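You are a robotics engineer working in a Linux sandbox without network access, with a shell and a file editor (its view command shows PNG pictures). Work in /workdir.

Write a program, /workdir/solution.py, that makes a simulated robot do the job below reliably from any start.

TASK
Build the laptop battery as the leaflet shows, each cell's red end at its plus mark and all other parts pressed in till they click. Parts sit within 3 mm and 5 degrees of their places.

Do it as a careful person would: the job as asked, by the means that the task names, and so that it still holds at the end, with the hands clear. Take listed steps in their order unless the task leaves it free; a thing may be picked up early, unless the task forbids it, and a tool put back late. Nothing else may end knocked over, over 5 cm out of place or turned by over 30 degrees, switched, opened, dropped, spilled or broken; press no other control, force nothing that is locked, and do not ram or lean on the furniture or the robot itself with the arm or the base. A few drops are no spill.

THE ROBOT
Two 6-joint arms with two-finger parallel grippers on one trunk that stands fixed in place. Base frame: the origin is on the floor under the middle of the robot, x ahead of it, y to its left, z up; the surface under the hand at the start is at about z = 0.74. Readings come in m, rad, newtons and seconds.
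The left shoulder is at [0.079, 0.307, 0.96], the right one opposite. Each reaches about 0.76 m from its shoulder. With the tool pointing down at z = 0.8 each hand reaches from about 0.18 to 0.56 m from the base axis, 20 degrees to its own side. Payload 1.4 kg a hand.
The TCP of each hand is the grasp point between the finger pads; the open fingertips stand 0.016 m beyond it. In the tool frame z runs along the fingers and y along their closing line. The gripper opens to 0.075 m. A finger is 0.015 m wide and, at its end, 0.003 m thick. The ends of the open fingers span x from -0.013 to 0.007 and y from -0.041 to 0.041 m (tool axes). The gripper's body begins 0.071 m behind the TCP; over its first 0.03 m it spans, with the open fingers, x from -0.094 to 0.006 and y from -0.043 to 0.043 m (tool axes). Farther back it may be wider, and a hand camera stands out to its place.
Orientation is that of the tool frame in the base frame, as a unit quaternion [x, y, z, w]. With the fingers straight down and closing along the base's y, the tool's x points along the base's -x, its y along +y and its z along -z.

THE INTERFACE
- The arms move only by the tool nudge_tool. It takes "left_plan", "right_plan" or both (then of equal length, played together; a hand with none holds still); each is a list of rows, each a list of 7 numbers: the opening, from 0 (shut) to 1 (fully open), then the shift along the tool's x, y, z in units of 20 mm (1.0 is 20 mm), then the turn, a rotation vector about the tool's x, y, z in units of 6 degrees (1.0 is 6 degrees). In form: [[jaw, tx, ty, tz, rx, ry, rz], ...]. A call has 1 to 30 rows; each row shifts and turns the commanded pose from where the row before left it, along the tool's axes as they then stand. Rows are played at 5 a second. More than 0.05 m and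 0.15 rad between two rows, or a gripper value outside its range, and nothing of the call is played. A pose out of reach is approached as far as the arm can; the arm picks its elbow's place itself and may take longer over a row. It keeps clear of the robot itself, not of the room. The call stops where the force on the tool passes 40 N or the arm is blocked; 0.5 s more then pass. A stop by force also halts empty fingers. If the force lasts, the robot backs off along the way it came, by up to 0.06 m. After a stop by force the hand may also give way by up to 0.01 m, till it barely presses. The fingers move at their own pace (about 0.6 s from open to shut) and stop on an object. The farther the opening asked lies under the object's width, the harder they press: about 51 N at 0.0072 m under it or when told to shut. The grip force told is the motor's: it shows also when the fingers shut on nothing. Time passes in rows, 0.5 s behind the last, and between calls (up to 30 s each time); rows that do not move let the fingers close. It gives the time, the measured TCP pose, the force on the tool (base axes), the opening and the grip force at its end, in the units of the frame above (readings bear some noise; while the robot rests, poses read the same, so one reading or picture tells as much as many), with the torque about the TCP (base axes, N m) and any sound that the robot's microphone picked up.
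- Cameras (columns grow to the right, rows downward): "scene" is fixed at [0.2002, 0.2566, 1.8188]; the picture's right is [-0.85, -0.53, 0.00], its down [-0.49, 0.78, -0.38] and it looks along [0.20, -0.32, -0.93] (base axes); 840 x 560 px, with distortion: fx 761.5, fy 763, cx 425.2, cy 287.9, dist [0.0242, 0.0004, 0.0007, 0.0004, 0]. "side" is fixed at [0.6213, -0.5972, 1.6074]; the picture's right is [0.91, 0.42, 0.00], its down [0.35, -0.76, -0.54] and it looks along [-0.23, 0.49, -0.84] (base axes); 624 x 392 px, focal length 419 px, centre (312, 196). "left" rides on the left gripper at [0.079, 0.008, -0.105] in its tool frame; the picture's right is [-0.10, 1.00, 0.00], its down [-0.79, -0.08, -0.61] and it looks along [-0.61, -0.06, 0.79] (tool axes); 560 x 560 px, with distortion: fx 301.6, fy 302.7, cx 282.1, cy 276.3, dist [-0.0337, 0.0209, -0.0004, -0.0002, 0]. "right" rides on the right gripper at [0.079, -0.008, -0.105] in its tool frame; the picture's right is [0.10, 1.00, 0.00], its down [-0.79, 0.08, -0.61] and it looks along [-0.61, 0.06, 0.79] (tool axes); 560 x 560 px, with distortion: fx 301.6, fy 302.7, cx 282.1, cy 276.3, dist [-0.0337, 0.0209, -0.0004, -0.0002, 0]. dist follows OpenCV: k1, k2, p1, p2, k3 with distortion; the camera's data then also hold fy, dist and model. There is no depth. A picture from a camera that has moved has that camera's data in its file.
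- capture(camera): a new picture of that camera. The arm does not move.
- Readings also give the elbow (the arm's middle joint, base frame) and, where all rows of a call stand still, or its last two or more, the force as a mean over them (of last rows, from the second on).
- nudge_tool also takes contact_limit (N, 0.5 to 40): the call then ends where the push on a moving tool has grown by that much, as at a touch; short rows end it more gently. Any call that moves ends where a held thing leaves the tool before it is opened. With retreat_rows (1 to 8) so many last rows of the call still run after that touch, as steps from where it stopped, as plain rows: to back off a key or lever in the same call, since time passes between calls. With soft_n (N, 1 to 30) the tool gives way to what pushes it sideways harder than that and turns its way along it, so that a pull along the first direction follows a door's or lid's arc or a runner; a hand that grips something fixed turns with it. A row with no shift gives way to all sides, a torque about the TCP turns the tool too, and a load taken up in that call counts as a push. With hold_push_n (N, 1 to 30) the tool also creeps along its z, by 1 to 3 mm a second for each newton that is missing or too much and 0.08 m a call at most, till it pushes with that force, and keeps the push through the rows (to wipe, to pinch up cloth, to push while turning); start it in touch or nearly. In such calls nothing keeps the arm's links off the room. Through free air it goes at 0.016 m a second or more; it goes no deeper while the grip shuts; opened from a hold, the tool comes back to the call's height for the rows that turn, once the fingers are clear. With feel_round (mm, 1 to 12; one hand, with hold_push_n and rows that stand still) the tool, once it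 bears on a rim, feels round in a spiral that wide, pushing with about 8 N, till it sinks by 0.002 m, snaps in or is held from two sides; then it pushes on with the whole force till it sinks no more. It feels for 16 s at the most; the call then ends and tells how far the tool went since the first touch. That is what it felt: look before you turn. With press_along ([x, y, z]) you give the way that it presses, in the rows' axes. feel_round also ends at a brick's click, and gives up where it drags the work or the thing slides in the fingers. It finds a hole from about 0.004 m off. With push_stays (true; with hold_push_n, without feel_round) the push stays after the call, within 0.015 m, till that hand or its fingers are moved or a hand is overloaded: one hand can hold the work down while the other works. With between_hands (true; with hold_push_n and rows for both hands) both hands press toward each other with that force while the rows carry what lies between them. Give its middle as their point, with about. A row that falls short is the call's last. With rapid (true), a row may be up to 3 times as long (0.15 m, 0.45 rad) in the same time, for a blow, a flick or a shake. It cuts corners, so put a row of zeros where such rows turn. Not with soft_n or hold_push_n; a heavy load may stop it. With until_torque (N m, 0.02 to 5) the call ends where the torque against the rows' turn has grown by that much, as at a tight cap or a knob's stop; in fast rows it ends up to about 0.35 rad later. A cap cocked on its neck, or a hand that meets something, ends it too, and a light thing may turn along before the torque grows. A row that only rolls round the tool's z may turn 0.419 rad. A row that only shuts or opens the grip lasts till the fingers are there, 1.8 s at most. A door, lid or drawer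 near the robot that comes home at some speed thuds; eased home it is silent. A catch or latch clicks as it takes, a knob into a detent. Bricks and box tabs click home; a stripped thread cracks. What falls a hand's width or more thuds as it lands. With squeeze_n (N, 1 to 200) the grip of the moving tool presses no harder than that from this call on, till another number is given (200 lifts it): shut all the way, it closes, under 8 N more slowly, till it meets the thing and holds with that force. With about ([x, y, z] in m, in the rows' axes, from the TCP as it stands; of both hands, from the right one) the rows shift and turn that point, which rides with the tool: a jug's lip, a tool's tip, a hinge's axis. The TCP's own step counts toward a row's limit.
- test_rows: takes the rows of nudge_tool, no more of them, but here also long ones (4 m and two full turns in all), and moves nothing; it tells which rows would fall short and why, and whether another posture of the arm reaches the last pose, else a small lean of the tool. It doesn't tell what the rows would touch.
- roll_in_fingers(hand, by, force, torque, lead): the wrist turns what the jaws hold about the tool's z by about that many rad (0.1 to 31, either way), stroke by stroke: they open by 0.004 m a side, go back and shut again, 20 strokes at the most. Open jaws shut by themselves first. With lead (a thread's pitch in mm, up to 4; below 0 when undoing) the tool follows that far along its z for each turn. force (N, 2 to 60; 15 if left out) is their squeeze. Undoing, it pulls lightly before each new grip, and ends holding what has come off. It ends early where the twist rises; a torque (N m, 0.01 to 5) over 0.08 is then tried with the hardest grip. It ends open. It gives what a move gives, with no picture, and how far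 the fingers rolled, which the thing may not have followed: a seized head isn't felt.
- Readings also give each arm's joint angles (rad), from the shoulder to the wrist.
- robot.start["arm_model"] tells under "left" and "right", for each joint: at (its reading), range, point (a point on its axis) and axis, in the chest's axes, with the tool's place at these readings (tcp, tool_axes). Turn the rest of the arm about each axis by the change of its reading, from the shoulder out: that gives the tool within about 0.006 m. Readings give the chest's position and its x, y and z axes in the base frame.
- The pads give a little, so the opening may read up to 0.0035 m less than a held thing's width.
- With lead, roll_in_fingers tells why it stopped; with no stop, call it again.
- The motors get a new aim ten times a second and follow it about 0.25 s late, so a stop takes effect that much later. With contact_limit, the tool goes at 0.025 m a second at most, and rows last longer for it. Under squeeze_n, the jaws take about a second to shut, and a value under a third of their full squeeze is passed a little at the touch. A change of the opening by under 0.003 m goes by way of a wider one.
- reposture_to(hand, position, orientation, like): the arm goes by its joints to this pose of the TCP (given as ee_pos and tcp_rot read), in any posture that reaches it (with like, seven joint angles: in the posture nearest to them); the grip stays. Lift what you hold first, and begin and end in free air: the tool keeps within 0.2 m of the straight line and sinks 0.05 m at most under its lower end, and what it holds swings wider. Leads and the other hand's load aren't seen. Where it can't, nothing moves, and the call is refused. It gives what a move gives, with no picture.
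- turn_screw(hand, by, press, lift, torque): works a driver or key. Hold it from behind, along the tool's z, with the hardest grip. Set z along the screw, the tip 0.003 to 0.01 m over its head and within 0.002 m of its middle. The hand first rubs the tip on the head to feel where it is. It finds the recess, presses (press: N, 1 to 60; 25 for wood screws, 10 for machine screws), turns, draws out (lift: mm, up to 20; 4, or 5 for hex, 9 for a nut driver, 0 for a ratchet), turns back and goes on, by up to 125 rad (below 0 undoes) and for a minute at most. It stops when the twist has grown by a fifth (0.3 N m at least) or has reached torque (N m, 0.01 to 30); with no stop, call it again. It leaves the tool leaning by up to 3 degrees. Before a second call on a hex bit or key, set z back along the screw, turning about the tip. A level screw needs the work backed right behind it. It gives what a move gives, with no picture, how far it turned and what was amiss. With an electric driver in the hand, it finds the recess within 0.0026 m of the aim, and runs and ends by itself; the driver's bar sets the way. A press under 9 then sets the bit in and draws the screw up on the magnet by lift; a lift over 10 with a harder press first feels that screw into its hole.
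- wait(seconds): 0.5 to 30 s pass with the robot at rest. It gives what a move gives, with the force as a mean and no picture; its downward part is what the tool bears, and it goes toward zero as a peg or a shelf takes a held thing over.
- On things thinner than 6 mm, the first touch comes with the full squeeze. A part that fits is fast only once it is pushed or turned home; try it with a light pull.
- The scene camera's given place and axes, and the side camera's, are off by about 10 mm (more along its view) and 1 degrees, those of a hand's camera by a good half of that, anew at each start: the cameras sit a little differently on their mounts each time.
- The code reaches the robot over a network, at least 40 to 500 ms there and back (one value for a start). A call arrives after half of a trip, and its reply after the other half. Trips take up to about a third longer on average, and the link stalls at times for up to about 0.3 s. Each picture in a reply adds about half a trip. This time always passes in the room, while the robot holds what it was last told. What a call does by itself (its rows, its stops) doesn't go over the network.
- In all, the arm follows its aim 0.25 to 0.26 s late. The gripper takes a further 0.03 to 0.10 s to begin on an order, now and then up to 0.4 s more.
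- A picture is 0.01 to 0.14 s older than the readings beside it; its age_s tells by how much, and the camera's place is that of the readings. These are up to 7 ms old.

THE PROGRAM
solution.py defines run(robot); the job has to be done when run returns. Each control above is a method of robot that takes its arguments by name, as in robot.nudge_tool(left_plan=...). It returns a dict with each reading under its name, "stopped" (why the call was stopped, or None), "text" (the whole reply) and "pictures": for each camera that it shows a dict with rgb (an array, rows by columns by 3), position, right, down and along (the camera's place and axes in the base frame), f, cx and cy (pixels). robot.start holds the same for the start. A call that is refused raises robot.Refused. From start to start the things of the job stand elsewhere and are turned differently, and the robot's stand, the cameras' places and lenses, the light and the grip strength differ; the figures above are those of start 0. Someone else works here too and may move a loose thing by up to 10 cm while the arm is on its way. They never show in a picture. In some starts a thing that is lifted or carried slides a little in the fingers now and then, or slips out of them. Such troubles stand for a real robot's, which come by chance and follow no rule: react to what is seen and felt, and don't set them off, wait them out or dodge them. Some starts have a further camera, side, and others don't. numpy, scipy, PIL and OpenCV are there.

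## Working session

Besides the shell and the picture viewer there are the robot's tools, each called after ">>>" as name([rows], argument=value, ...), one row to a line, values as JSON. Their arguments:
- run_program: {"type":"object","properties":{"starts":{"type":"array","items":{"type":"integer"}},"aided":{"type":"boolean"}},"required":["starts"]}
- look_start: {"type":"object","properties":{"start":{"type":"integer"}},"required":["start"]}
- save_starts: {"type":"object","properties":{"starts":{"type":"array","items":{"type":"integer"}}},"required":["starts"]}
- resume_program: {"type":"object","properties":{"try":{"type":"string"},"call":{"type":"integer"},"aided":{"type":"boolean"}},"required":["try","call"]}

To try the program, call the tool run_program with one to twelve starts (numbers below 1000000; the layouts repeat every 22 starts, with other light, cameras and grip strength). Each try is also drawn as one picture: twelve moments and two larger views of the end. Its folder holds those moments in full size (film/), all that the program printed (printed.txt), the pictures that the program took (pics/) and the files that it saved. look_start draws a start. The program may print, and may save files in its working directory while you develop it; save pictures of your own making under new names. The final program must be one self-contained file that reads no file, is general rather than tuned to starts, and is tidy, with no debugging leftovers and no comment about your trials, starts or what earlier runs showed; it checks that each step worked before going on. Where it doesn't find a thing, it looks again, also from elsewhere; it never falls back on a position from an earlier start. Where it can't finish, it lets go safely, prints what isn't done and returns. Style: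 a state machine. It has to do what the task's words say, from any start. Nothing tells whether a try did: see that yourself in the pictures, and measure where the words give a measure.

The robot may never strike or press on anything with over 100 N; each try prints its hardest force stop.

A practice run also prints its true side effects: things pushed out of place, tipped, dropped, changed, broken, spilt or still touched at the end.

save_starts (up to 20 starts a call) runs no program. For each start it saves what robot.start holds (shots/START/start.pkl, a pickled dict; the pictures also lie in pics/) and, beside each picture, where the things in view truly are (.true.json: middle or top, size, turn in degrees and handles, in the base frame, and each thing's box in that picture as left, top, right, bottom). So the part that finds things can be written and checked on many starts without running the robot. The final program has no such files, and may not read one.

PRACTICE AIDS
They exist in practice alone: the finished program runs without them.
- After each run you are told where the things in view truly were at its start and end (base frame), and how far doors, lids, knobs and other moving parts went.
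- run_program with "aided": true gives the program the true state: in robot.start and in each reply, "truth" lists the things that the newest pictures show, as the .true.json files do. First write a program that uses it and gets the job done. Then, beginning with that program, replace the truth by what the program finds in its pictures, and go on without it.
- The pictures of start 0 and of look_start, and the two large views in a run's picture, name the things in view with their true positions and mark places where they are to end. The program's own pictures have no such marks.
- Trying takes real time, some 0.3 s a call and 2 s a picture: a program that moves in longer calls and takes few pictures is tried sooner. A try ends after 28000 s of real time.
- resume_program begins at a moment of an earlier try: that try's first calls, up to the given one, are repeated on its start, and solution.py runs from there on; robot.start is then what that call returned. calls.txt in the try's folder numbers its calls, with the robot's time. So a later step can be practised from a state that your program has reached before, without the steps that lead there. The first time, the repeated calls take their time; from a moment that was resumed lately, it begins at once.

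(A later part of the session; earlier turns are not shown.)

```bash
cd /workdir; cat src/c_track.py src/d_grip.py src/e_parts.py
```

```text
# ---------------------------------------------------------------- model fitting

COLOURS = {
    "tray": (70, 68, 70), "rim": (92, 90, 100), "jig": (185, 180, 168), "plus": (215, 85, 70), "minus": (205, 200, 200),
    "orange": (190, 112, 62), "steel": (110, 130, 135), "board": (62, 112, 82), "chip": (62, 60, 56),
    "white": (205, 200, 197), "gold": (140, 112, 75), "blue": (65, 100, 160), "lamp": (185, 210, 175),
    "yellow": (200, 160, 55), "green": (62, 150, 105), "red": (175, 65, 62), "lid": (54, 53, 54), "hole": (18, 22, 30),
    "label": (200, 197, 195), "grey": (135, 132, 138), "mat": (80, 110, 138),
}
SIDE_SHADE = np.array([0.46, 0.50, 0.62])


class Shape:
    """Boxes (colour, x0, x1, y0, y1, z0, z1), in mm; if round, the rods along x that fill them."""

    def __init__(self, solids, round_=False, spacing=1.5):
        box = np.array([s[1:] for s in solids], float).reshape(-1, 3, 2) * MM
        self.low, self.high = box.min(2), box.max(2)
        self.colours = np.array([COLOURS[s[0]] for s in solids], float)
        self.round = round_
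        self.least, self.most = self.low.min(0), self.high.max(0)
        self.size = self.most - self.least
        self.corners = np.array([[x, y, z] for x in (0, 1) for y in (0, 1) for z in (0, 1)]) * self.size + self.least
        rows = []
        for i, size in enumerate(self.high - self.low):
            for axis in np.nonzero(size > 1.2 * MM)[0]:
                b, c = (axis + 1) % 3, (axis + 2) % 3
                n = max(1, round(size[axis] / MM / spacing))
                for u in (0, 1)[int(size[b] < 0.3 * MM):]:
                    for w in (0, 1)[int(size[c] < 0.3 * MM):]:
                        rows += [(i, axis, *np.roll([(k + 0.5) / n, u, w], axis)) for k in range(n)]
        rows = np.array(rows)
        self.solid, self.axis, self.share = rows[:, 0].astype(int), rows[:, 1].astype(int), rows[:, 2:]
        self.points = self.low[self.solid] + self.share * (self.high - self.low)[self.solid]

    def edges(self, eye):
        """Points on the edges and outlines as seen from eye, and the edges' directions."""
        if not self.round:
            return self.points, np.eye(3)[self.axis]
        points, ways = [], []
        a = np.linspace(0, 2 * math.pi, 40, endpoint=False)
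        for low, high in zip(self.low, self.high):
            r = high[1]
            for x in (low[0], high[0]):
                points.append(np.c_[x + 0 * a, r * np.cos(a), r * np.sin(a)])
                ways.append(np.c_[0 * a, -np.sin(a), np.cos(a)])
            xs = np.arange(low[0] + MM, high[0] - 0.5 * MM, 2 * MM)
            for side in (-1, 1):
                b = math.atan2(eye[2], eye[1]) + side * math.acos(min(1.0, r / math.hypot(eye[1], eye[2])))
                points.append(np.c_[xs, 0 * xs + r * math.cos(b), 0 * xs + r * math.sin(b)])
                ways.append(np.tile([1.0, 0.0, 0.0], (len(xs), 1)))
        return np.vstack(points), np.vstack(ways)

    def cast(self, eye, rays):
        """Distance (in ray lengths), solid and axis of the face that each ray meets first."""
        rays = np.where(abs(rays) < 1e-9, 1e-9, rays).astype(np.float32)
        low, high = (self.low - eye).astype(np.float32), (self.high - eye).astype(np.float32)
        enter, leave = [], []
        for k in range(1 if self.round else 3):
            a, b = low[:, k] / rays[:, k:k + 1], high[:, k] / rays[:, k:k + 1]
            enter.append(np.minimum(a, b))
            leave.append(np.maximum(a, b))
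        if self.round:
            a = (rays[:, 1:].astype(float) ** 2).sum(1)[:, None]
            b = (rays[:, 1:] @ eye[1:])[:, None]
            square = b * b - a * (eye[1:] @ eye[1:] - self.high[:, 1] ** 2)
            root = np.sqrt(np.maximum(square, 0))
            enter.append((-b - root) / a)
            leave.append(np.where(square > 0, (root - b) / a, -1))
        near, far = enter[0], leave[0]
        for a, b in zip(enter[1:], leave[1:]):
            near, far = np.maximum(near, a), np.minimum(far, b)
        near = np.where((far >= near) & (near > 0), near, np.inf)
        rows, solid = np.arange(len(rays)), near.argmin(1)
        return near[rows, solid], solid, np.argmax([e[rows, solid] for e in enter], 0)


def cast(view, bodies, sights):
    """For lines of sight of a view: depth, number of the face met (-1: none) and its likely colour."""
    depth, face, colour = np.full(len(sights), np.inf), np.full(len(sights), -1), np.zeros((len(sights), 3))
    for number, (shape, T) in enumerate(bodies):
        D = inv(T) @ view.T
        eye, rays = D[:3, 3], sights @ D[:3, :3].T
        safe = np.where(abs(rays) < 1e-9, 1e-9, rays)
        a, b = (shape.least - eye) / safe, (shape.most - eye) / safe
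        k = np.nonzero(np.minimum(a, b).max(1) <= np.maximum(a, b).min(1))[0]
        if not len(k):
            continue
        t, solid, axis = shape.cast(eye, rays[k])
        first = t < depth[k]
        k, t, solid, axis = k[first], t[first], solid[first], axis[first]
        facing = rays[k, axis] < 0
        level = np.maximum(T[2, axis] * np.where(facing, 1, -1), 0)
        if shape.round:
            level = np.where(axis == 1, 0.6, level)
            facing |= axis == 1
        depth[k], face[k] = t, number * 1000 + solid * 6 + axis * 2 + facing
        colour[k] = shape.colours[solid] * (SIDE_SHADE + level[:, None] * (1 - SIDE_SHADE))
    return depth, face, colour


PROFILE = np.arange(-2.75, 2.8, 0.5)


def edge_matches(view, moving, others, reach, learn, most=700):
    """Match the colour profiles across the visible model edges with the picture.

    Gives the edge points, their normals in the picture, and each one's candidate shifts and their merits."""
    bodies = moving + others
    points, ways = [], []
    for shape, T in moving:
        P, W = shape.edges(apply(inv(T), view.T[:3, 3]))
        points.append(apply(T, P))
        ways.append(W @ T[:3, :3].T)
    points, ways = np.vstack(points), np.vstack(ways)
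    C = apply(inv(view.T), points)
    uv = view.pixels(C)
    k = np.nonzero((C[:, 2] > 0.03) & view.clear(uv))[0]
    k = k[np.random.default_rng(0).permutation(len(k))[:5 * most]]
    k = k[cast(view, bodies, C[k] / C[k, 2:])[0] > C[k, 2] - 0.4 * MM]
    along = view.project(points[k] + 1e-4 * ways[k]) - uv[k]
    along /= np.maximum(np.linalg.norm(along, axis=1, keepdims=True), 1e-9)
    k, along = k[:most], along[:most]
    if len(k) < 6:
        return None
    points, uv, normal = points[k], uv[k], np.c_[-along[:, 1], along[:, 0]]
    spots = uv[:, None] + PROFILE[:, None] * normal[:, None]
    _, face, colour = cast(view, bodies, view.sights(spots.reshape(-1, 2)))
    face, colour = face.reshape(len(k), -1), np.sqrt(colour.reshape(len(k), -1, 3) + 4)

    steps = int(2 * reach) + 1
    offsets = np.arange(-steps - 5.5, steps + 6) * 0.5
    seen = 0
    for side in (-1, 0, 1):
        at = (uv[:, None] + side * along[:, None] + offsets[:, None] * normal[:, None]).astype(np.float32)
        seen = seen + cv2.remap(view.tone, at[..., 0], at[..., 1], cv2.INTER_LINEAR,
                                borderMode=cv2.BORDER_REPLICATE) / 3
    here = seen[:, steps:steps + len(PROFILE)]
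    if learn:
        padded = np.pad(face, ((0, 0), (2, 2)), mode="edge")
        core = (padded[:, :-4] == face) & (padded[:, 4:] == face) & (padded[:, 3:-1] == face)
        for f in np.unique(face[core]):
            if f >= 0 and (core & (face == f)).sum() >= 6:
                colour[face == f] = np.median(here[core & (face == f)], 0)
    behind = np.where((PROFILE < 0)[None, :, None], seen[:, None, 0], seen[:, None, -1])
    if learn:
        behind = np.where((PROFILE < 0)[None, :, None], here[:, None, 0], here[:, None, -1])
    colour = np.where((face < 0)[..., None], behind, colour)
    model = (colour + 0.5 * (np.r_["1", colour[:, :1], colour[:, :-1]] + np.r_["1", colour[:, 1:], colour[:, -1:]])) / 2
    model -= model.mean(1, keepdims=True)
    energy = (model ** 2).sum((1, 2))
    real = (energy > 1.5) & (abs(colour[:, 5] - colour[:, 6]).sum(1) > 0.4)
    if real.sum() < 6:
        return None
    windows = np.lib.stride_tricks.sliding_window_view(seen[real], len(PROFILE), axis=1)
    windows = windows - windows.mean(3, keepdims=True)
    product = np.einsum("nsck,nkc->ns", windows, model[real])
    energy = energy[real, None]
    match = product / np.sqrt(energy * ((windows ** 2).sum((2, 3)) + 0.6 + 0.04 * energy))
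    a, b, c = product[:, :-2], product[:, 1:-1], product[:, 2:]
    shift = 0.5 * (np.arange(1 - steps, steps) + np.clip(0.5 * (a - c) / np.minimum(a - 2 * b + c, -1e-6), -1, 1))
    merit = np.where((b > a) & (b >= c), np.clip((match[:, 1:-1] - 0.45) / 0.45, 0, 1) ** 2, 0)
    best = np.argsort(-merit, 1)[:, :4]
    return points[real], normal[real], np.take_along_axis(shift, best, 1), np.take_along_axis(merit, best, 1)


def fit_motion(view, moving, others, frame, spread, reaches, gain=1.0):
    """The rigid motion of the moving bodies that lays their edges on the picture's.

    spread is its prior covariance (shift, turn) in the axes of frame. Gives the motion, the share of
    edge points that match, and the information matrix of the picture alone."""
    x, prior = np.zeros(6), np.linalg.inv(spread)
    share, information, back = 0.0, np.zeros((6, 6)), inv(frame)
    for turn, reach in enumerate(reaches):
        M = frame @ twist(x) @ back
        found = edge_matches(view, [(s, M @ T) for s, T in moving], others, reach, turn > 0 and reach < 4)
        if found is None:
            return M, 0.0, np.zeros((6, 6))
        points, normal, shift, merit = found
        local, uv = apply(inv(M @ frame), points), view.project(points)
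        J = np.stack([((view.project(apply(frame @ twist(x + 1e-5 * e), local)) - uv) * normal).sum(1) / 1e-5
                      for e in np.eye(6)], 1)
        expected = np.zeros(len(J))
        if reach >= 4:
            grid = np.mgrid[-reach:reach + 0.1, -reach:reach + 0.1].reshape(2, -1)
            table = np.arange(-1.5 * reach, 1.5 * reach + 0.6, 0.5)
            votes = (merit[..., None] * np.exp(-0.5 * ((shift[..., None] - table) / (0.8 + reach / 8)) ** 2)).max(1)
            index = np.round((normal @ grid - table[0]) * 2).astype(int)
            score = np.take_along_axis(votes, index, 1).sum(0) * (1 - 0.08 * (grid ** 2).sum(0) / reach ** 2)
            expected = normal @ grid[:, score.argmax()]
        for width in np.geomspace(max(reach / 3, 0.9), 0.6, 8):
            weight = merit * np.exp(-0.5 * ((shift - expected[:, None]) / width) ** 2)
            weight /= weight.sum(1, keepdims=True) + 0.15
            total = weight.sum(1)
            scale = gain / max(width, 0.8) ** 2
            information = scale * (J * total[:, None]).T @ J
            step = np.linalg.solve(information + prior, scale * J.T @ (weight * shift).sum(1) - prior @ x)
            expected = J @ step
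        x += step
        share = float(((merit > 0.25) & (abs(shift - expected[:, None]) < 1.0)).any(1).mean())
    return frame @ twist(x) @ back, share, information


# ---------------------------------------------------------------- the gripper in its own camera

TIP = 16 * MM
FULL_OPENING = 0.075
FINGER_Z = np.array([-62.0, -50.0, -38.0, -11.2, -8.0, 6.0, 12.0, 16.0]) * MM
FINGER_THICK = np.array([27.0, 25.0, 18.6, 7.44, 6.87, 4.4, 3.34, 2.63]) * MM
FINGER_BACK = np.array([-60.0, -52.0, -43.4, -25.1, -22.9, -13.0, -7.1, -3.9]) * MM
FINGER_FRONT = 7 * MM


def finger_section(z):
    return np.interp(z, FINGER_Z, FINGER_THICK), np.interp(z, FINGER_Z, FINGER_BACK)


def finger_outline(opening):
    """Points on the fingers' outlines (tool frame), the outlines' directions, and the way out of the finger."""
    points, ways, outs = [], [], []
    z = np.linspace(15 * MM, -37 * MM, 40)
    thick, back = finger_section(z)
    for s in (-1, 1):
        lines = [(np.c_[FINGER_FRONT + 0 * z, s * (opening / 2 + thick), z], (0, s, 0)),
                 (np.c_[back, s * opening / 2 + 0 * z, z], (0, -s, 0)),
                 (np.array([[FINGER_FRONT, s * (opening / 2 + t), TIP] for t in np.linspace(0.8, 2, 12) * MM]), (0, 0, 1))]
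        for line, out in lines:
            points.append(line)
            ways.append(unit(np.gradient(line, axis=0)))
            outs.append(np.tile(out, (len(line), 1)))
    return np.vstack(points), np.vstack(ways), np.vstack(outs)


def fit_mount(views, mount, opening):
    """The camera's true pose in the tool frame, from the fingers' outline in pictures with one opening."""
    view, tone = views[0], np.mean([v.tone.mean(2) for v in views], 0)
    points, ways, outs = finger_outline(opening)
    x, prior = np.zeros(6), np.diag(1 / np.array([0.006] * 3 + [0.01] * 3) ** 2)

    def place(x):
        return pose(rot(x[3:]) @ mount[:3, :3], mount[:3, 3] + x[:3])

    def pixels(x, P):
        return view.pixels(apply(inv(place(x)), P))

    for turn, reach in enumerate((50, 8, 4, 2, 2)):
        uv = pixels(x, points)
        along = unit(pixels(x, points + 1e-4 * ways) - uv)
        normal = np.c_[-along[:, 1], along[:, 0]]
        normal *= np.sign(((pixels(x, points + 1e-4 * outs) - uv) * normal).sum(1))[:, None]
        J = np.stack([((pixels(x + 1e-5 * e, points) - uv) * normal).sum(1) / 1e-5 for e in np.eye(6)], 1)
        shifts = np.arange(-reach - 1, reach + 1.01, 0.25)
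        at = (uv[:, None] + shifts[:, None] * normal[:, None]).astype(np.float32)
        profile = cv2.remap(tone, at[..., 0], at[..., 1], cv2.INTER_CUBIC)
        dark = np.percentile(cv2.remap(tone, *(uv - 3 * normal).astype(np.float32).T[:, :, None], cv2.INTER_LINEAR), 20)
        rise = (profile[:, 8:] - profile[:, :-8]) * np.clip((dark + 3.0 - profile[:, :-8]) / 1.5, 0, 1)
        if turn == 0:
            grid = np.mgrid[-18:18.1:1.0, -13:13.1:0.8, -20:20.1:1.25].reshape(3, -1) * MM
            soft = cv2.GaussianBlur(np.clip(rise, 0, 2), (0, 1), 5)
            moved = ((view.pixels(apply(inv(mount), points[::2, None] - grid.T)) - uv[::2, None]) * normal[::2, None]).sum(2)
            index = np.clip(np.round((moved + reach) * 4).astype(int), 0, soft.shape[1] - 1)
            x[:3] = grid[:, np.take_along_axis(soft[::2], index, 1).sum(0).argmax()]
            continue
        shift, good, step = shifts[4:-4][rise.argmax(1)], rise.max(1) > 0.6, np.zeros(6)
        for _ in range(8):
            weight = good / (1 + ((shift - J @ step) / (reach / 5)) ** 2)
            step = np.linalg.solve((J.T * weight) @ J + prior, J.T @ (weight * shift) - prior @ x)
        x += step
    return place(x), float((good & (abs(shift - J @ step) < 0.8)).mean())


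def gripper_mask(view, mount, opening):
    """The pixels that the fingers and the gripper's body cover."""
    mask, to_camera = np.zeros((view.height, view.width), np.uint8), inv(mount)
    hulls = [np.array([[x, y, z] for x in (-0.07, 0.008) for y in (-0.07, -0.02, 0.02, 0.07) for z in (-0.06, -0.1)])]
    for s in (-1, 1):
        rings = [[[x, s * (opening / 2 + y), z] for x in (back, FINGER_FRONT) for y in (0, thick)]
                 for z, thick, back in zip(FINGER_Z, FINGER_THICK, FINGER_BACK)]
        hulls += [np.array(a + b) for a, b in zip(rings, rings[1:])]
    for hull in hulls:
        uv = np.clip(view.pixels(apply(to_camera, hull)), -2000, 2000)
        cv2.fillConvexPoly(mask, cv2.convexHull(np.round(uv).astype(np.int32)), 1)
    return cv2.dilate(mask, np.ones((5, 5), np.uint8)) > 0


# ---------------------------------------------------------------- the kit

def tray_shape():
    """The tray in its jig. Origin: between the cell rows on the tray's floor; x to the back, y to the left."""
    solids = [("jig", -33.55, 43.55, -145.9, 145.9, -4.0, -3.65), ("tray", -22.75, 32.8, -135, 135, -3.65, -0.05),
              ("rim", -22.75, -20.5, -112.1, 112.1, 0, 8.15), ("rim", 30.5, 32.8, -112.1, 112.1, 0, 8.15),
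              ("rim", 20.5, 22.6, -109.85, 109.85, 0, 8.15),
              ("jig", -29.3, -25.2, -60.8, 60.8, -3.65, 0.6), ("jig", 35.2, 39.3, -60.8, 60.8, -3.65, 0.6)]
    for y in (-71, 0, 71):
        solids += [("rim", -1.36, 1.36, y - 32.3, y + 32.3, 0, 8.05)]
        for x in (-11, 11):
            solids += [("plus", x - 6.25, x + 6.25, y - 22.4, y - 18.8, -0.05, 0),
                       ("plus", x - 1.8, x + 1.8, y - 26.85, y - 14.35, -0.05, 0),
                       ("minus", x - 1.8, x + 1.8, y + 15.55, y + 25.65, -0.05, 0)]
    for s in (-1, 1):
        solids += [("rim", -20.5, 30.5, s * 109.85, s * 112.1, 0, 8.15), ("jig", -7.5, 17.5, s * 137.25, s * 141.7, -3.65, 0.6)]
    return Shape(solids, spacing=2.0)


def block_shape(colour, size, marks=None):
    """A block about its middle, less its rounded edges; marks: colour, count, pitch, length, width on top, height."""
    x, y, z = (np.array(size) - 0.7) / 2
    solids = [(colour, -x, x, -y, y, -z, z)]
    if marks:
        ink, count, pitch, length, width, height = marks
        for at in (np.arange(count) - (count - 1) / 2) * pitch:
            solids += [(ink, at - length / 2, at + length / 2, -y - 0.2, y + 0.2, -height / 2, height / 2)]
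            if width:
                solids += [(ink, at - length / 2, at + length / 2, -width / 2, width / 2, z + 0.1, z + 0.2)]
    return Shape(solids, spacing=1.0)


def lid_shape():
    """The lid about the middle of its height; its windows lie on the side of +y."""
    top, skirt = 7.25, -4.4
    solids = [("lid", -112.2, 112.2, -27.8, 27.8, skirt, top), ("label", -54.8, 54.8, -20.8, 9.3, top, top + 0.05),
              ("hole", -12.5, 24.7, 17.7, 24.2, top, top + 0.05), ("hole", 40.0, 63.4, 18.7, 23.2, top, top + 0.05)]
    for s in (-1, 1):
        solids += [("lid", s * 112.2, s * 114.3, -9.8, 9.8, -top, -0.3)]
        solids += [("lid", s * 69.4, s * 89.3, u * 27.8, u * 29.8, -top, -0.3) for u in (-1, 1)]
    return Shape(solids, spacing=2.0)


class Kind:
    """A sort of part. Its frame: origin in the middle, x along its length, z up when it is fitted."""

    def __init__(self, name, size, colour=None, marks=None, shape=None):
        self.name, self.size = name, np.array(size) * MM
        self.shape = shape or block_shape(colour, size, marks)


TRAY = tray_shape()
PLATE = Kind("contact plate", (40, 5, 18), "orange", ("steel", 1, 0, 33.5, 0, 9))
BOARD = Kind("protection board", (80, 7, 16), "board", ("chip", 4, 17.25, 10.8, 4.8, 5.6))
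CONNECTOR = Kind("connector block", (38, 7, 18), "white", ("gold", 8, 4.4, 1.3, 4.5, 6))
GAUGE = Kind("charge gauge", (26, 7, 17), "blue", ("lamp", 5, 4.6, 2.2, 4.9, 6))
SENSOR = Kind("heat sensor", (16, 7, 17), "yellow", ("chip", 1, 0, 4.8, 4.8, 5.6))
TAB = Kind("locking tab", (30, 14, 16), "red")
PAD = Kind("grey pad", (20, 11.2, 8), "grey")
LID = Kind("lid", (224.4, 55.6, 14.5), shape=lid_shape())
CELL = Kind("cell", (65, 18, 18), shape=Shape([("green", -32.2, 23.6, -9, 9, -9, 9), ("red", 23.6, 32.2, -9.1, 9.1, -9.1, 9.1)], True))
```

```bash
cd /workdir; cat src/f_see.py src/g_cal.py src/h_arm.py
```

```text
# ---------------------------------------------------------------- finding things

TABLE_Z = 0.74
TRAY_FLOOR = 9.4 * MM
AREA = (0.10, 0.86, -0.52, 0.56)


def area_grid(cell):
    xs, ys = np.arange(AREA[0], AREA[1], cell), np.arange(AREA[2], AREA[3], cell)
    return np.stack(np.meshgrid(xs, ys, indexing="ij"), -1)


def from_above(view, grid, z, image=None):
    """The picture laid on the level z, and where it shows that level."""
    C = apply(inv(view.T), np.concatenate([grid, np.full(grid.shape[:-1] + (1,), z)], -1))
    uv = view.pixels(C).astype(np.float32)
    ok = (C[..., 2] > 0.03) & (abs(C[..., :2]).max(-1) < 1.1 * C[..., 2]) & view.clear(uv)
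    return cv2.remap(view.tone if image is None else image, uv[..., 0], uv[..., 1], cv2.INTER_LINEAR), ok


def find_tray(view):
    """The tray's likeliest pose in a picture, and the share of its edges that match there."""
    cell, z = 2.5 * MM, TABLE_Z + TRAY_FLOOR
    grid = area_grid(cell)
    top, ok = from_above(view, grid, z, cv2.GaussianBlur(view.tone, (0, 0), 0.8))
    top[~ok] = np.sqrt(COLOURS["mat"])
    span = np.arange(-62, 63) * cell
    eye = np.array([0.0, 0.0, 5.0])
    spots = np.stack(np.meshgrid(span, span, [0.0], indexing="ij"), -1).reshape(-1, 3)
    depth, solid, _ = TRAY.cast(eye, spots - eye)
    drawn = np.sqrt(np.where(np.isfinite(depth)[:, None], TRAY.colours[solid], COLOURS["mat"])).astype(np.float32)
    drawn = cv2.GaussianBlur(drawn.reshape(125, 125, 3), (0, 0), 0.8)
    inner = (abs(spots - (0.005, 0, 0)) <= (0.046, 0.154, 1)).all(1).reshape(125, 125).astype(np.float32)

    def contrast(image):
        return image - cv2.GaussianBlur(image, (0, 0), 5)

    top, drawn = contrast(top), contrast(drawn) * inner[..., None]
    energy, scored = (top ** 2).sum(2), []
    for degrees in range(0, 180, 4):
        turn = cv2.getRotationMatrix2D((62, 62), degrees, 1)
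        pattern, window = cv2.warpAffine(drawn, turn, (125, 125)), cv2.warpAffine(inner, turn, (125, 125))
        score = cv2.matchTemplate(top, pattern, cv2.TM_CCORR) / np.sqrt(cv2.matchTemplate(energy, window, cv2.TM_CCORR) + 500)
        i, j = np.unravel_index(score.argmax(), score.shape)
        scored.append((score[i, j], degrees, grid[i + 62, j + 62]))
    _, degrees, at = max(scored, key=lambda s: s[0])
    fits = []
    for flip in (0, math.pi):
        R = rot_z(math.radians(degrees) + flip)
        T = pose(R, np.r_[at, z] + (R[:, 0] * -0.01 if flip else 0))
        for _ in range(2):
            T = fit_motion(view, [(TRAY, T)], [], T, doubt(5, 5, 5, 0.6, 0.6, 3), [6, 3, 2])[0] @ T
        share = fit_motion(view, [(TRAY, T)], [], T, doubt(1, 1, 1, 0.2, 0.2, 0.2), [2])[1]
        fits.append((share, T))
    share, T = max(fits, key=lambda f: f[0])
    return T, share


# ---------------------------------------------------------------- what the readings do not tell

class Calibration:
    """Where the tool truly is at given joint readings: a Kalman filter over the arm's small faults.

    Its rows: the arm's stand, the tool's seat, and for each joint an offset, the sag under weight,
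    the backlash, a scale error, and a remainder that holds only near the present posture."""

    PRIOR = np.array([[15, 15, 8, 6, 6, 25], [1.5, 1.5, 1.5, 8, 8, 8], [15, 25, 25, 35, 35, 35],
                      [0.1, 2, 3, 15, 20, 1], [2, 2, 2, 2, 2, 2], [8, 8, 8, 8, 8, 8], [1, 1, 1.2, 2, 2, 2]]) * 1e-3
    MASSES = ((1, 1.2), (2, 1.0), (3, 0.45), (5, 0.9))
    NOISE = doubt(0.25, 0.25, 0.25, 0.1, 0.1, 0.1)

    def __init__(self, kinematics):
        self.kin = k = kinematics
        self.x, self.P = np.zeros((7, 6)), np.diag(self.PRIOR.ravel() ** 2)
        self.x[4] = -0.001
        self.centres = [(k.points[1] + k.points[2]) / 2, (k.points[2] + k.points[3]) / 2, k.points[4],
                        apply(k.tool, (-0.04, 0, -0.11))]
        self.usual_load = self.load(k.at)
        self.last = k.at

    def load(self, q):
        """The torque of the arm's weight on each joint."""
        frames = np.array(self.kin.frames(q))
        axes = np.einsum("jab,jb->ja", frames[:, :3, :3], self.kin.axes)
        points = np.einsum("jab,jb->ja", frames[:, :3, :3], self.kin.points) + frames[:, :3, 3]
        torque = np.zeros(6)
        for (link, mass), centre in zip(self.MASSES, self.centres):
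            lever = apply(frames[link], centre) - points
            torque[:link + 1] += 9.81 * mass * (lever[:, 0] * axes[:, 1] - lever[:, 1] * axes[:, 0])[:link + 1]
        return torque

    def factors(self, q, side):
        near = math.exp(-np.linalg.norm(q - self.last) / 0.6)
        return np.array([np.ones(6), self.load(q) - self.usual_load, side, q - self.kin.at, np.full(6, near)])

    def true_pose(self, q, side):
        return twist(self.x[0]) @ self.kin.forward(q + (self.x[2:] * self.factors(q, side)).sum(0)) @ twist(self.x[1])

    def readings(self, T, side):
        """The joint readings at which the tool truly is at T, and the room left to the joints' limits."""
        true, room = self.kin.inverse(inv(twist(self.x[0])) @ T @ inv(twist(self.x[1])))
        q = true - self.x[2]
        for _ in range(2):
            q = true - (self.x[2:] * self.factors(q, side)).sum(0)
        return q, room

    def slope(self, q, side):
        """How the tool's pose (in its own axes) changes with each fault."""
        factors = self.factors(q, side)
        true = q + (self.x[2:] * factors).sum(0)
        T = self.kin.forward(true)
        J = np.kron(np.eye(2), T[:3, :3].T) @ self.kin.jacobian(true)
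        return np.hstack([carry(inv(T)), np.eye(6)] + [J * f for f in factors])

    def arrive(self, q):
        """Let the local remainder fade with the way travelled."""
        keep = np.r_[np.ones(36), np.full(6, math.exp(-np.linalg.norm(q - self.last) / 0.6))]
        self.x *= keep.reshape(7, 6)
        self.P = self.P * np.outer(keep, keep) + np.diag((1 - keep ** 2) * self.PRIOR.ravel() ** 2)
        self.last = q

    def spread(self, q, side):
        self.arrive(q)
        H = self.slope(q, side)
        return H @ self.P @ H.T + self.NOISE

    def learn(self, q, side, seen, information):
        """Take in a picture's result: the likeliest tool pose, and what the picture alone told of it."""
        self.arrive(q)
        H, start = self.slope(q, side), self.x.copy()
        S = H @ self.P @ H.T + self.NOISE
        for _ in range(2):
            miss = untwist(inv(self.true_pose(q, side)) @ seen) + H @ (self.x - start).ravel()
            self.x = start + (self.P @ H.T @ np.linalg.solve(S, miss)).reshape(7, 6)
        self.P = self.P - self.P @ H.T @ information @ np.linalg.solve(np.eye(6) + S @ information, H @ self.P)
        self.P = (self.P + self.P.T) / 2


# ---------------------------------------------------------------- the arms

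class Jolt(Exception):
    """The robot stopped a move by itself."""


class Arm:
    """One arm. Its poses are true poses of the tool; the calibration and the joints' lag turn them into rows."""

    STIFFNESS = np.array([80.0, 80.0, 80.0, 12.0, 12.0, 12.0])

    def __init__(self, robot, hand):
        start = robot.start
        self.robot, self.hand = robot, hand
        self.kin = Kinematics(start["arm_model"][hand], pose(np.array(start["chest axes"]).T, start["chest position"]))
        self.calibration = Calibration(self.kin)
        view = View(start["pictures"][hand])
        self.told_mount = inv(self.kin.tool) @ view.told
        self.mount = self.told_mount
        self.q, self.side, self.way = self.kin.at.copy(), np.zeros(6), np.zeros(6)
        self.command = self.kin.tool.copy()
        self.lag = {1: np.array([4.5, 13, 11, 7, 6, 7]) * 1e-3, -1: np.array([-4.5, -17, -9, -8, -6, -7]) * 1e-3}
        self.jaw = 1.0
        self.opening, self.force, self.clicked = start[hand + "_opening"], np.zeros(3), False

    @property
    def pose(self):
        return self.calibration.true_pose(self.q, self.side)

    def _take(self, T):
        q = self.kin.inverse(T)[0]
        self.side = np.clip(self.side + (q - self.q) / 0.003, -1, 1)
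        self.q = q

    def _read(self, reply):
        self._take(pose(Rotation.from_quat(reply[self.hand + "_tcp_rot"]).as_matrix(), reply[self.hand + "_ee_pos"]))
        self.opening, self.force = reply[self.hand + "_opening"], np.array(reply[self.hand + "_force"])
        self.clicked |= "click" in reply["text"]

    def look(self):
        view = View(self.robot.capture(camera=self.hand)["pictures"][self.hand])
        self._take(view.told @ inv(self.told_mount))
        view.T, view.hidden = self.pose @ self.mount, gripper_mask(view, self.mount, self.opening)
        return view

    def _send(self, aims):
        """Command these joint angles, a row or more for each."""
        rows = []
        for aim in aims:
            start, goal = self.command, self.kin.forward(aim)
            distance, angle = gap(start, goal)
            count = max(1, math.ceil(max(distance / 0.045, angle / 0.14)))
            for k in range(count):
                T = blend(start, goal, (k + 1) / count)
                T[:3, 3] = np.round(T[:3, 3], 4)
                step = untwist(inv(self.command) @ T)
                rows.append([self.jaw] + (step[:3] / 0.02).tolist() + (step[3:] / (6 * DEGREE)).tolist())
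                self.command = T
        for first in range(0, len(rows), 30):
            reply = self.robot.nudge_tool(**{self.hand + "_plan": rows[first:first + 30]})
            self._read(reply)
            if reply["stopped"]:
                raise Jolt(reply["stopped"])

    def play(self, goals, pushes=None):
        """Pass through these joint readings, leading each joint by its lag; pushes are forces to exert there."""
        at, way, run, aims = self.q.copy(), np.zeros(6), np.zeros(6), []
        for k, q in enumerate(goals):
            moves = abs(q - at) > 0.0007
            run = np.where(moves & (np.sign(q - at) != way), 0, run) + moves * abs(q - at)
            way, at = np.where(moves, np.sign(q - at), way), np.where(moves, q, at)
            aim = q + (self.lag[1] * (1 + way) + self.lag[-1] * (1 - way)) / 2
            if pushes is not None:
                aim += self.kin.jacobian(q)[:3].T @ pushes[k] / self.STIFFNESS
            aims.append(np.clip(aim, self.kin.low + 0.01, self.kin.high - 0.01))
        self._send(aims)
        self.way = way
        if pushes is None:
            miss = goals[-1] - self.q
            for sign, lag in self.lag.items():
                lag += 0.4 * np.clip(miss, -0.006, 0.006) * ((way == sign) & (run > 0.004))

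    def joints(self, poses):
        """The joint readings along a way of true poses."""
        q, side, out = self.q, self.side, []
        for T in poses:
            side = np.clip(side + (self.calibration.readings(T, side)[0] - q) / 0.003, -1, 1)
            q = self.calibration.readings(T, side)[0]
            out.append(q)
        return out

    def line(self, T, step=0.008, start=None, pushes=None):
        """A straight move that eases out."""
        start = self.pose if start is None else start
        distance, angle = gap(start, T)
        count = math.ceil(max(distance / step, angle / 0.08)) + 1
        shares = [min(1.0, (k + 1) / (count - 0.75)) for k in range(count)]
        self.play(self.joints([blend(start, T, s) for s in shares]), pushes)

    def swing(self, T, step=0.035):
        """A move by the joints that eases in and out."""
        goal = self.joints([T])[0]
        distance, angle = gap(self.pose, T)
        count = math.ceil(max(distance / step, angle / 0.12, abs(goal - self.q).max() / 0.12)) + 2
        speeds = np.minimum(np.minimum(np.arange(1, count + 1) / 2, np.arange(count, 0, -1) ** 2 / 6), 1)
        self.play([self.q + s * (goal - self.q) for s in np.cumsum(speeds) / speeds.sum()])

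    def set_opening(self, opening):
        self.jaw = float(np.clip(opening / FULL_OPENING, 0, 1))
        self._read(self.robot.nudge_tool(**{self.hand + "_plan": [[self.jaw, 0, 0, 0, 0, 0, 0]] * 2}))
```

```bash
cd /workdir; cat dev.py exp1.py sh.py solution.py
```

```text
for _f in ("a_base","b_cam","c_track","d_grip","e_parts","f_see","g_cal","h_arm"): exec(open("/workdir/src/%s.py"%_f).read())
import pickle
np.set_printoptions(precision=4,suppress=True,linewidth=160)
DOWN=np.diag([-1.,1,-1])
def tool(p,yaw=0,pitch=0,lean=0):
    return pose(rot_z(np.radians(yaw))@rot([0,np.radians(-pitch),0])@rot([np.radians(lean),0,0])@DOWN,p)
class DArm:
    def __init__(s,robot,h,log):
        st=robot.start; s.robot=robot; s.h=h; s.log=log
        s.K=Kinematics(st['arm_model'][h],pose(np.array(st['chest axes']).T,st['chest position']))
        s.read(st); s.cmd=s.T.copy(); s.jaw=1.
    def read(s,r):
        s.r=r; h=s.h
        s.T=pose(Rotation.from_quat(r[h+'_tcp_rot']).as_matrix(),r[h+'_ee_pos']); s.q=np.array(r[h+'_joint angles'])[s.K.JOINTS]; s.F=np.array(r[h+'_force']); s.open=r[h+'_opening']
    def play(s,poses,jaw=None,**o):
        if jaw is not None: s.jaw=jaw
        for i in range(0,len(poses),30):
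            rows=[]
            for T in poses[i:i+30]:
                D=inv(s.cmd)@T; rows.append([float(x) for x in (s.jaw,*(D[:3,3]/0.02),*(rotvec(D[:3,:3])/np.radians(6)))]); s.cmd=T
            r=s.robot.nudge_tool(**{s.h+'_plan':rows},**o); s.read(r)
            s.log.append(dict(kind='move',h=s.h,cmd=s.cmd.copy(),r=r))
            if r['stopped']: print('STOP',r['stopped']); break
        return r
    def goto(s,T,jaw=None,step=0.03,**o):
        q1,room=s.K.inverse(T)
        if room<0.02: print('unreachable',T[:3,3],q1,room); return None
        q0=s.K.inverse(s.cmd)[0]; d,a=gap(s.cmd,T); n=int(max(1,np.ceil(max(d/step,a/0.11,np.abs(q1-q0).max()/0.1))))
        return s.play([s.K.forward(q0+(q1-q0)*(i+1)/n) for i in range(n)],jaw,**o)
    def line(s,T,jaw=None,step=0.01,**o):
        d,a=gap(s.cmd,T); n=int(max(1,np.ceil(max(d/step,a/0.1))))
        return s.play([blend(s.cmd,T,(i+1)/n) for i in range(n)],jaw,**o)
    def cap(s,tag=''):
        r=s.robot.capture(camera=s.h); s.log.append(dict(kind='pic',h=s.h,tag=tag,pic=r['pictures'][s.h],cmd=s.cmd.copy(),r=s.r,truth=r.get('truth'))); return r['pictures'][s.h]
NOM={'left':pose(rot([-0.4973,-0.548,1.6005]),[0.079,0.008,-0.1053]),'right':pose(rot([-0.5338,-0.4834,1.4137]),[0.079,-0.008,-0.1053])}
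def overlay(v,bodies,scale=3,col=(255,255,0),gamma=0.6):
    im=cv2.resize((255*(v.rgb/255.)**gamma).astype(np.uint8),None,fx=scale,fy=scale,interpolation=cv2.INTER_CUBIC)
    for sh,T in bodies:
        X=apply(T,sh.edges(apply(inv(T),v.T[:3,3]))[0]); C=apply(inv(v.T),X); uv=v.pixels(C); k=np.nonzero(v.clear(uv)&(C[:,2]>0.02))[0]
        if len(k)==0: continue
        k=k[cast(v,bodies,C[k]/C[k,2:])[0]>C[k,2]-0.4*MM]
        for u in uv[k]: im[int((u[1]+.5)*scale),int((u[0]+.5)*scale)]=col
    return im
def sheet(ims,cols,name='v/a.png'):
    ims=list(ims)
    while len(ims)%cols: ims.append(ims[0]*0)
    cv2.imwrite('/workdir/'+name,np.vstack([np.hstack(ims[i:i+cols]) for i in range(0,len(ims),cols)])[...,::-1])
def shapefit(par,build,views,Ts,reaches,spread=None,fixed=(),others=None):
    from scipy.spatial import cKDTree
    keys=[k for k in par if k not in fixed]; x=np.array([par[k] for k in keys],float)
    for it,rng in enumerate(reaches):
        mk=lambda x:build({**par,**dict(zip(keys,x))})
        sh=Shape(mk(x)); b0=np.array([s[1:] for s in mk(x)],float).reshape(-1,3,2); dX=[]
        for j in range(len(x)):
            b=(np.sort(np.array([s[1:] for s in mk(x+np.eye(len(x))[j]*0.01)],float).reshape(-1,3,2),2)-np.sort(b0,2))/0.01*MM
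            dX.append(b[sh.solid,:,0]+sh.share*(b[...,1]-b[...,0])[sh.solid])
        dX=np.array(dX); tree=cKDTree(sh.points); Js=[];Ss=[];Ms=[];shs=[]
        for n,v in enumerate(views):
            ot=others[n] if others else []
            if spread is not None and it>0:
                M,s_,_=fit_motion(v,[(sh,Ts[n])],ot,Ts[n],spread,[2,2]); Ts[n]=M@Ts[n]; shs.append(s_)
            f=edge_matches(v,[(sh,Ts[n])],ot,rng,it>1,most=3000)
            if f is None: continue
            X,nr,shift,merit=f; k=tree.query(apply(inv(Ts[n]),X))[1]; uv=v.project(X)
            G=np.stack([((v.project(X+e*1e-5)-uv)*nr).sum(1)/1e-5 for e in Ts[n][:3,:3].T],1)
            Js.append(np.einsum('pkc,kc->kp',dX[:,k],G)); Ss.append(shift); Ms.append(merit)
        J=np.vstack(Js); S=np.vstack(Ss); Mt=np.vstack(Ms); d=np.zeros(len(x))
        for width in np.geomspace(rng/1.5,0.6,10):
            w=Mt*np.exp(-0.5*((S-(J@d)[:,None])/width)**2); w/=w.sum(1,keepdims=True)+0.15
            H=(J*w.sum(1)[:,None]).T@J+np.eye(len(x))*2; d=np.linalg.solve(H,J.T@(w*S).sum(1))
        x+=d; it==len(reaches)-1 and print(len(J),round(w.sum(1).mean(),3),np.round(shs,2))
    out={**par,**{k:round(float(a),2) for k,a in zip(keys,x)}}; print(out); return out
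class Rec:
    "records all replies for offline replay"
    def __init__(s,robot): s._r=robot; s.start=robot.start; s.Refused=robot.Refused; s.f=open('rec.pkl','wb'); s.n=0; s.last=robot.start; s._put('start',{},robot.start)
    def _put(s,name,kw,r):
        r=dict(r)
        if r.get('pictures'): r['pictures']={k:{**p,'rgb':cv2.imencode('.png',np.ascontiguousarray(p['rgb']),[cv2.IMWRITE_PNG_COMPRESSION,1])[1]} for k,p in r['pictures'].items()}
        pickle.dump((name,kw,r),s.f); s.f.flush()
    def __getattr__(s,name):
        def call(**kw):
            r=getattr(s._r,name)(**kw); s.n+=1; s._put(name,kw,r); s.last=r; return r
        return call
def records(run):
    import glob
    f=open(glob.glob('/workdir/runs/%s*/rec.pkl'%run)[0],'rb')
    while True:
        try: name,kw,r=pickle.load(f)
        except (EOFError,pickle.UnpicklingError): return
        if r.get('pictures'): r['pictures']={k:{**p,'rgb':cv2.imdecode(p['rgb'],1)} for k,p in r['pictures'].items()}
        yield name,kw,r
def mmdeg(T): return (untwist(T)*[1000,1000,1000,57.3,57.3,57.3]).round(2)
exec(open('/workdir/dev.py').read())
class W: pass
w=W(); w.n=0; w.fitted=[]
def shot(v,bodies,name):
    w.n+=1; cv2.imwrite('o%03d_%s.png'%(w.n,name),overlay(v,bodies,3)[300:1200,390:1290,::-1])
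def see_tray(A,v,others=()):
    S=A.calibration.spread(A.q,A.side); T=A.pose; v.T=T@A.mount
    D,share,info=fit_motion(v,[(TRAY,w.tray)]+w.fitted,list(others),T,S,[14,6,3,2] if np.sqrt(S[0,0]+S[1,1])>0.003 else [5,3,2]); T2=inv(D)@T
    if share>0.45: A.calibration.learn(A.q,A.side,T2,info); v.T=A.pose@A.mount
    return share,mmdeg(inv(T)@T2)
def setup(robot,hands):
    w.tray=pose(None,[0.452,-0.099,TABLE_Z+TRAY_FLOOR]); arms=[]
    for h in hands:
        A=Arm(robot,h); A.mount,ok=fit_mount([View(robot.start['pictures'][h])],A.told_mount,A.opening); arms.append(A)
        s=1 if h=='left' else -1
        for p,yaw,pitch in (([.40,-.1+s*.06,.90],0,0),([.44,-.1+s*.08,.83],-s*90,0),([.45,-.1,.80],-s*40,10),([.45,-.1+s*.05,.80],0,20),([.45,-.1+s*.12,.81],s*60,0),([.45,-.1+s*.04,.80],-s*90,20)):
            T=tool(p,yaw,pitch)
            if A.kin.solve(T)[1]<0.1: print('skip',p); continue
            A.swing(T); print('swing miss',mmdeg(inv(T)@A.pose),see_tray(A,A.look()))
    return arms
def grasp_for(kind,pitch=0,lift=9.0,flip=False):
    "tool pose in the part's frame: lowest tip corner lift mm above the part's bottom"
    R=tool([0,0,0],180*flip,pitch)[:3,:3]; corners=np.array([[7,0,16],[-3.9,0,16]])*MM@R.T; mid=np.array([1,0,13])*MM@R.T
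    return pose(R,[-mid[0],0,-kind.size[2]/2+lift*MM-corners[:,2].min()])
def locate(A,kind,P,first):
    v=A.look(); see_tray(A,v)
    for _ in range(2 if first else 1):
        M,share,info=fit_motion(v,[(kind.shape,P)],[],P,doubt(5,5,0.05,.1,.1,8),[14,6,3,2] if first else [5,3,2]); P=M@P
    print('  locate',round(share,2),(P[:3,3]*1000).round(1),np.degrees(yaw_of(P)).round(1)); shot(v,[(kind.shape,P)],'locate'); return P
def in_hand(A,v,kind,G,S=None):
    P=A.pose@inv(G); v.T=A.pose@A.mount
    M,share,info=fit_motion(v,[(kind.shape,P)],[],P,doubt(1.5,1,.05,.2,.05,.5) if S is None else S,[6,3,2]); G2=inv(M@P)@A.pose
    print('  in hand',round(share,2),mmdeg(inv(P)@M@P)); return G2
def pick(A,kind,xy,yaw,G,z=0,wide=12):
    P=pose(rot_z(np.radians(yaw)),[*xy,TABLE_Z+z+kind.size[2]/2]); A.jaw=min(1,(kind.size[1]+wide*MM)/FULL_OPENING)
    A.swing(shifted(P@G,[0,0,0.05])); P=locate(A,kind,P,True)
    A.line(shifted(P@G,[0,0,0.014])); P=locate(A,kind,P,False)
    A.line(P@G,0.005); print('  at grasp',mmdeg(P@G@inv(P@G)@inv(P@G)@A.pose)); A.set_opening(0); print('  grip',A.opening,A.robot.last[A.hand+'_gripper_force'],mmdeg(inv(P@G)@A.pose))
    G=inv(P)@A.pose; A.line(shifted(A.pose,[0,0,0.035])); v=A.look(); G=in_hand(A,v,kind,G); shot(v,[(kind.shape,A.pose@inv(G))],'held'); return G
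def report(A,G,goal,tag):
    s=[l for l in A.robot.last['text'].split('\n') if 'hear' in l]+tru(A,goal)
    print('  ',tag,mmdeg(inv(goal)@A.pose@inv(G)),A.force,A.opening,s)
def check(A,kind,G,goal,tag):
    v=A.look(); r=see_tray(A,v,[(kind.shape,A.pose@inv(G))]); G=in_hand(A,v,kind,G,doubt(.3,.2,.02,.1,.02,.2)); print('  tray',r); report(A,G,goal,tag); shot(v,[(TRAY,w.tray),(kind.shape,A.pose@inv(G))]+w.fitted,tag); return G
def insert(A,kind,G,goal,rim=8.15):
    A.swing(shifted(goal@G,[0,0,0.04])); G=check(A,kind,G,goal,'high')
    A.line(shifted(goal@G,[0,0,(rim+7)*MM])); G=check(A,kind,G,goal,'mid')
    A.line(shifted(goal@G,[0,0,(rim+2)*MM]),0.003); G=check(A,kind,G,goal,'low')
    A.line(shifted(goal@G,[0,0,(rim-3)*MM]),0.002,pushes=[np.zeros(3)]*9); G=check(A,kind,G,goal,'in')
    A.line(shifted(goal@G,[0,0,0]),0.002,pushes=[np.zeros(3)]*19); report(A,G,goal,'down')
    q=A.joints([goal@G])[0]; A.clicked=False
    for f in (2,4,6,9,12,16,20):
        A.play([q]*2,[[0,0,-f]]*2); report(A,G,goal,'push %d'%f)
        if A.clicked: break
    G=check(A,kind,G,goal,'pushed')
    A.play([A.q]*2,[[0,0,0]]*2); A.set_opening(kind.size[1]+0.006); A.line(shifted(A.pose,[0,0,0.04]))
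    v=A.look(); see_tray(A,v); M,share,_=fit_motion(v,[(kind.shape,goal)],[(TRAY,w.tray)]+w.fitted,goal,doubt(1,1,2,2,2,2),[8,4,2]); print('  left at',round(share,2),mmdeg(inv(goal)@M@goal)); shot(v,[(TRAY,w.tray),(kind.shape,M@goal)],'left')
    w.fitted.append((kind.shape,goal))
def place(kind,x,y,yaw,z=0): return w.tray@pose(rot_z(np.radians(yaw)),[x*MM,y*MM,z*MM+kind.size[2]/2])

def tru(A,goal):
    t=[t for t in A.robot.last.get('truth',[]) if np.linalg.norm(t['centre'][:2]-goal[:2,3])<0.012]
    return [(x['centre'],x['yaw'],x['tilt']) for x in t]
def hold(A,q,f,n=2): A.play([q]*n,[[0,0,-f]]*n)
def down(A,T,f,step=0.002):
    start=A.pose; n=math.ceil(gap(start,T)[0]/step); A.play(A.joints([blend(start,T,(k+1)/n) for k in range(n)]),[[0,0,-f*(k==n-1)] for k in range(n)])
def tolerance(A,kind,G,goal,offs,rim=8.15):
    A.swing(shifted(goal@G,[0,0,0.03])); G=check(A,kind,G,goal,'high')
    for dx,dy,da in offs:
        g=goal@pose(rot_z(np.radians(da)),[dx*MM,dy*MM,0])
        A.line(shifted(g@G,[0,0,(rim+9)*MM])); A.line(shifted(g@G,[0,0,(rim+2)*MM]),0.002); v=A.look(); see_tray(A,v,[(kind.shape,A.pose@inv(G))]); a=mmdeg(inv(goal)@A.pose@inv(G))
        down(A,shifted(g@G,[0,0,(rim-6)*MM]),0); print('off',(dx,dy,da),a[[0,1,2,5]],'->',end=''); report(A,G,goal,'')
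        A.line(shifted(A.pose,[0,0,0.008]))
    return G
def enter(A,kind,G,goal,rim=8.15):
    A.line(shifted(goal@G,[0,0,(rim+9)*MM])); G=check(A,kind,G,goal,'mid')
    A.line(shifted(goal@G,[0,0,(rim+2)*MM]),0.002); G=check(A,kind,G,goal,'low'); down(A,goal@G,2); report(A,G,goal,'down'); return G
def tap(A,kind,goal,R,forces=(3,6,9,12,15,18,22)):
    top=goal@pose(None,[0,0,kind.size[2]/2]); T=pose(R,top[:3,3]-R@[1.5*MM,0,TIP]); A.line(shifted(A.pose,[0,0,0.016])); A.set_opening(0); A.line(shifted(T,[0,0,0.004]),0.003); down(A,T,1); q=A.joints([T])[0]
    for f in forces:
        hold(A,q,f); report(A,inv(goal)@T,goal,'tap %d'%f)
        if 'heard' in A.robot.last: break
    for f in (6,0): hold(A,q,f); report(A,inv(goal)@T,goal,'ease %d'%f)
    A.line(shifted(T,[0,0,0.03])); report(A,inv(goal)@T,goal,'up')
import sys,glob,cv2,numpy as np
run=sys.argv[1]; fs=sorted(glob.glob('/workdir/runs/%s*/o*.png'%run)); pick=eval(sys.argv[2]); cols=int(sys.argv[3]) if len(sys.argv)>3 else 3
ims=[]
for i in pick:
    f=[f for f in fs if int(f.split('/')[-1][1:4])==i][0]; im=cv2.imread(f); s=1900//cols; im=cv2.resize(im,(s,s*im.shape[0]//im.shape[1]),interpolation=cv2.INTER_AREA) if s<im.shape[1] else im
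    cv2.putText(im,f.split('/')[-1][:-4],(5,20),0,0.7,(0,255,255),2); ims.append(im)
while len(ims)%cols: ims.append(ims[0]*0)
cv2.imwrite('/workdir/v/a.png',np.vstack([np.hstack(ims[i:i+cols]) for i in range(0,len(ims),cols)]))
exec(open('/workdir/exp1.py').read())
def run(robot):
    robot=Rec(robot); A,=setup(robot,['right'])
    offs=[(0,0,0),(1,0,0),(-1,0,0),(2,0,0),(-2,0,0),(3,0,0),(0,1,0),(0,-1,0),(0,2,0),(0,-2,0),(0,3,0),(0,0,3)]
    print('PLATE'); k=PLATE; G=pick(A,k,(.372,-.2),-48,grasp_for(k)); goal=place(k,0,-35.5,0)
    G=tolerance(A,k,G,goal,offs); G=enter(A,k,G,goal); q=A.joints([goal@G])[0]
    for f in (6,9,12,14,16,18,14,10,7,5,3,1,0,-2,-4,-6,-9,-12,-15):
        hold(A,q,f); report(A,G,goal,'push %d'%f)
        if A.robot.last.get('heard')=='pop': break
    down(A,goal@G,2); A.set_opening(0.011); report(A,G,goal,'open'); tap(A,k,goal,(goal@G)[:3,:3]); w.fitted.append((k.shape,goal))
    print('GAUGE'); k=GAUGE; G=pick(A,k,(.392,-.277),-4,grasp_for(k)); goal=place(k,26.5,-51.6,90)
    G=tolerance(A,k,G,goal,offs); G=enter(A,k,G,goal); A.set_opening(0.013); report(A,G,goal,'open'); tap(A,k,goal,(goal@G)[:3,:3]); w.fitted.append((k.shape,goal))
    print('BOARD'); k=BOARD; G=pick(A,k,(.504,-.287),63.4,grasp_for(k)); goal=place(k,26.5,63.7,90)
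    G=tolerance(A,k,G,goal,offs); G=enter(A,k,G,goal);  q=A.joints([goal@G])[0]
    for f in (6,9,12,14,16,18,22,26):
        hold(A,q,f); report(A,G,goal,'push %d'%f)
        if A.robot.last.get('heard'): break
    hold(A,q,5); report(A,G,goal,'ease'); A.set_opening(0.013); report(A,G,goal,'open'); A.line(shifted(A.pose,[0,0,.03])); report(A,G,goal,'up')
```

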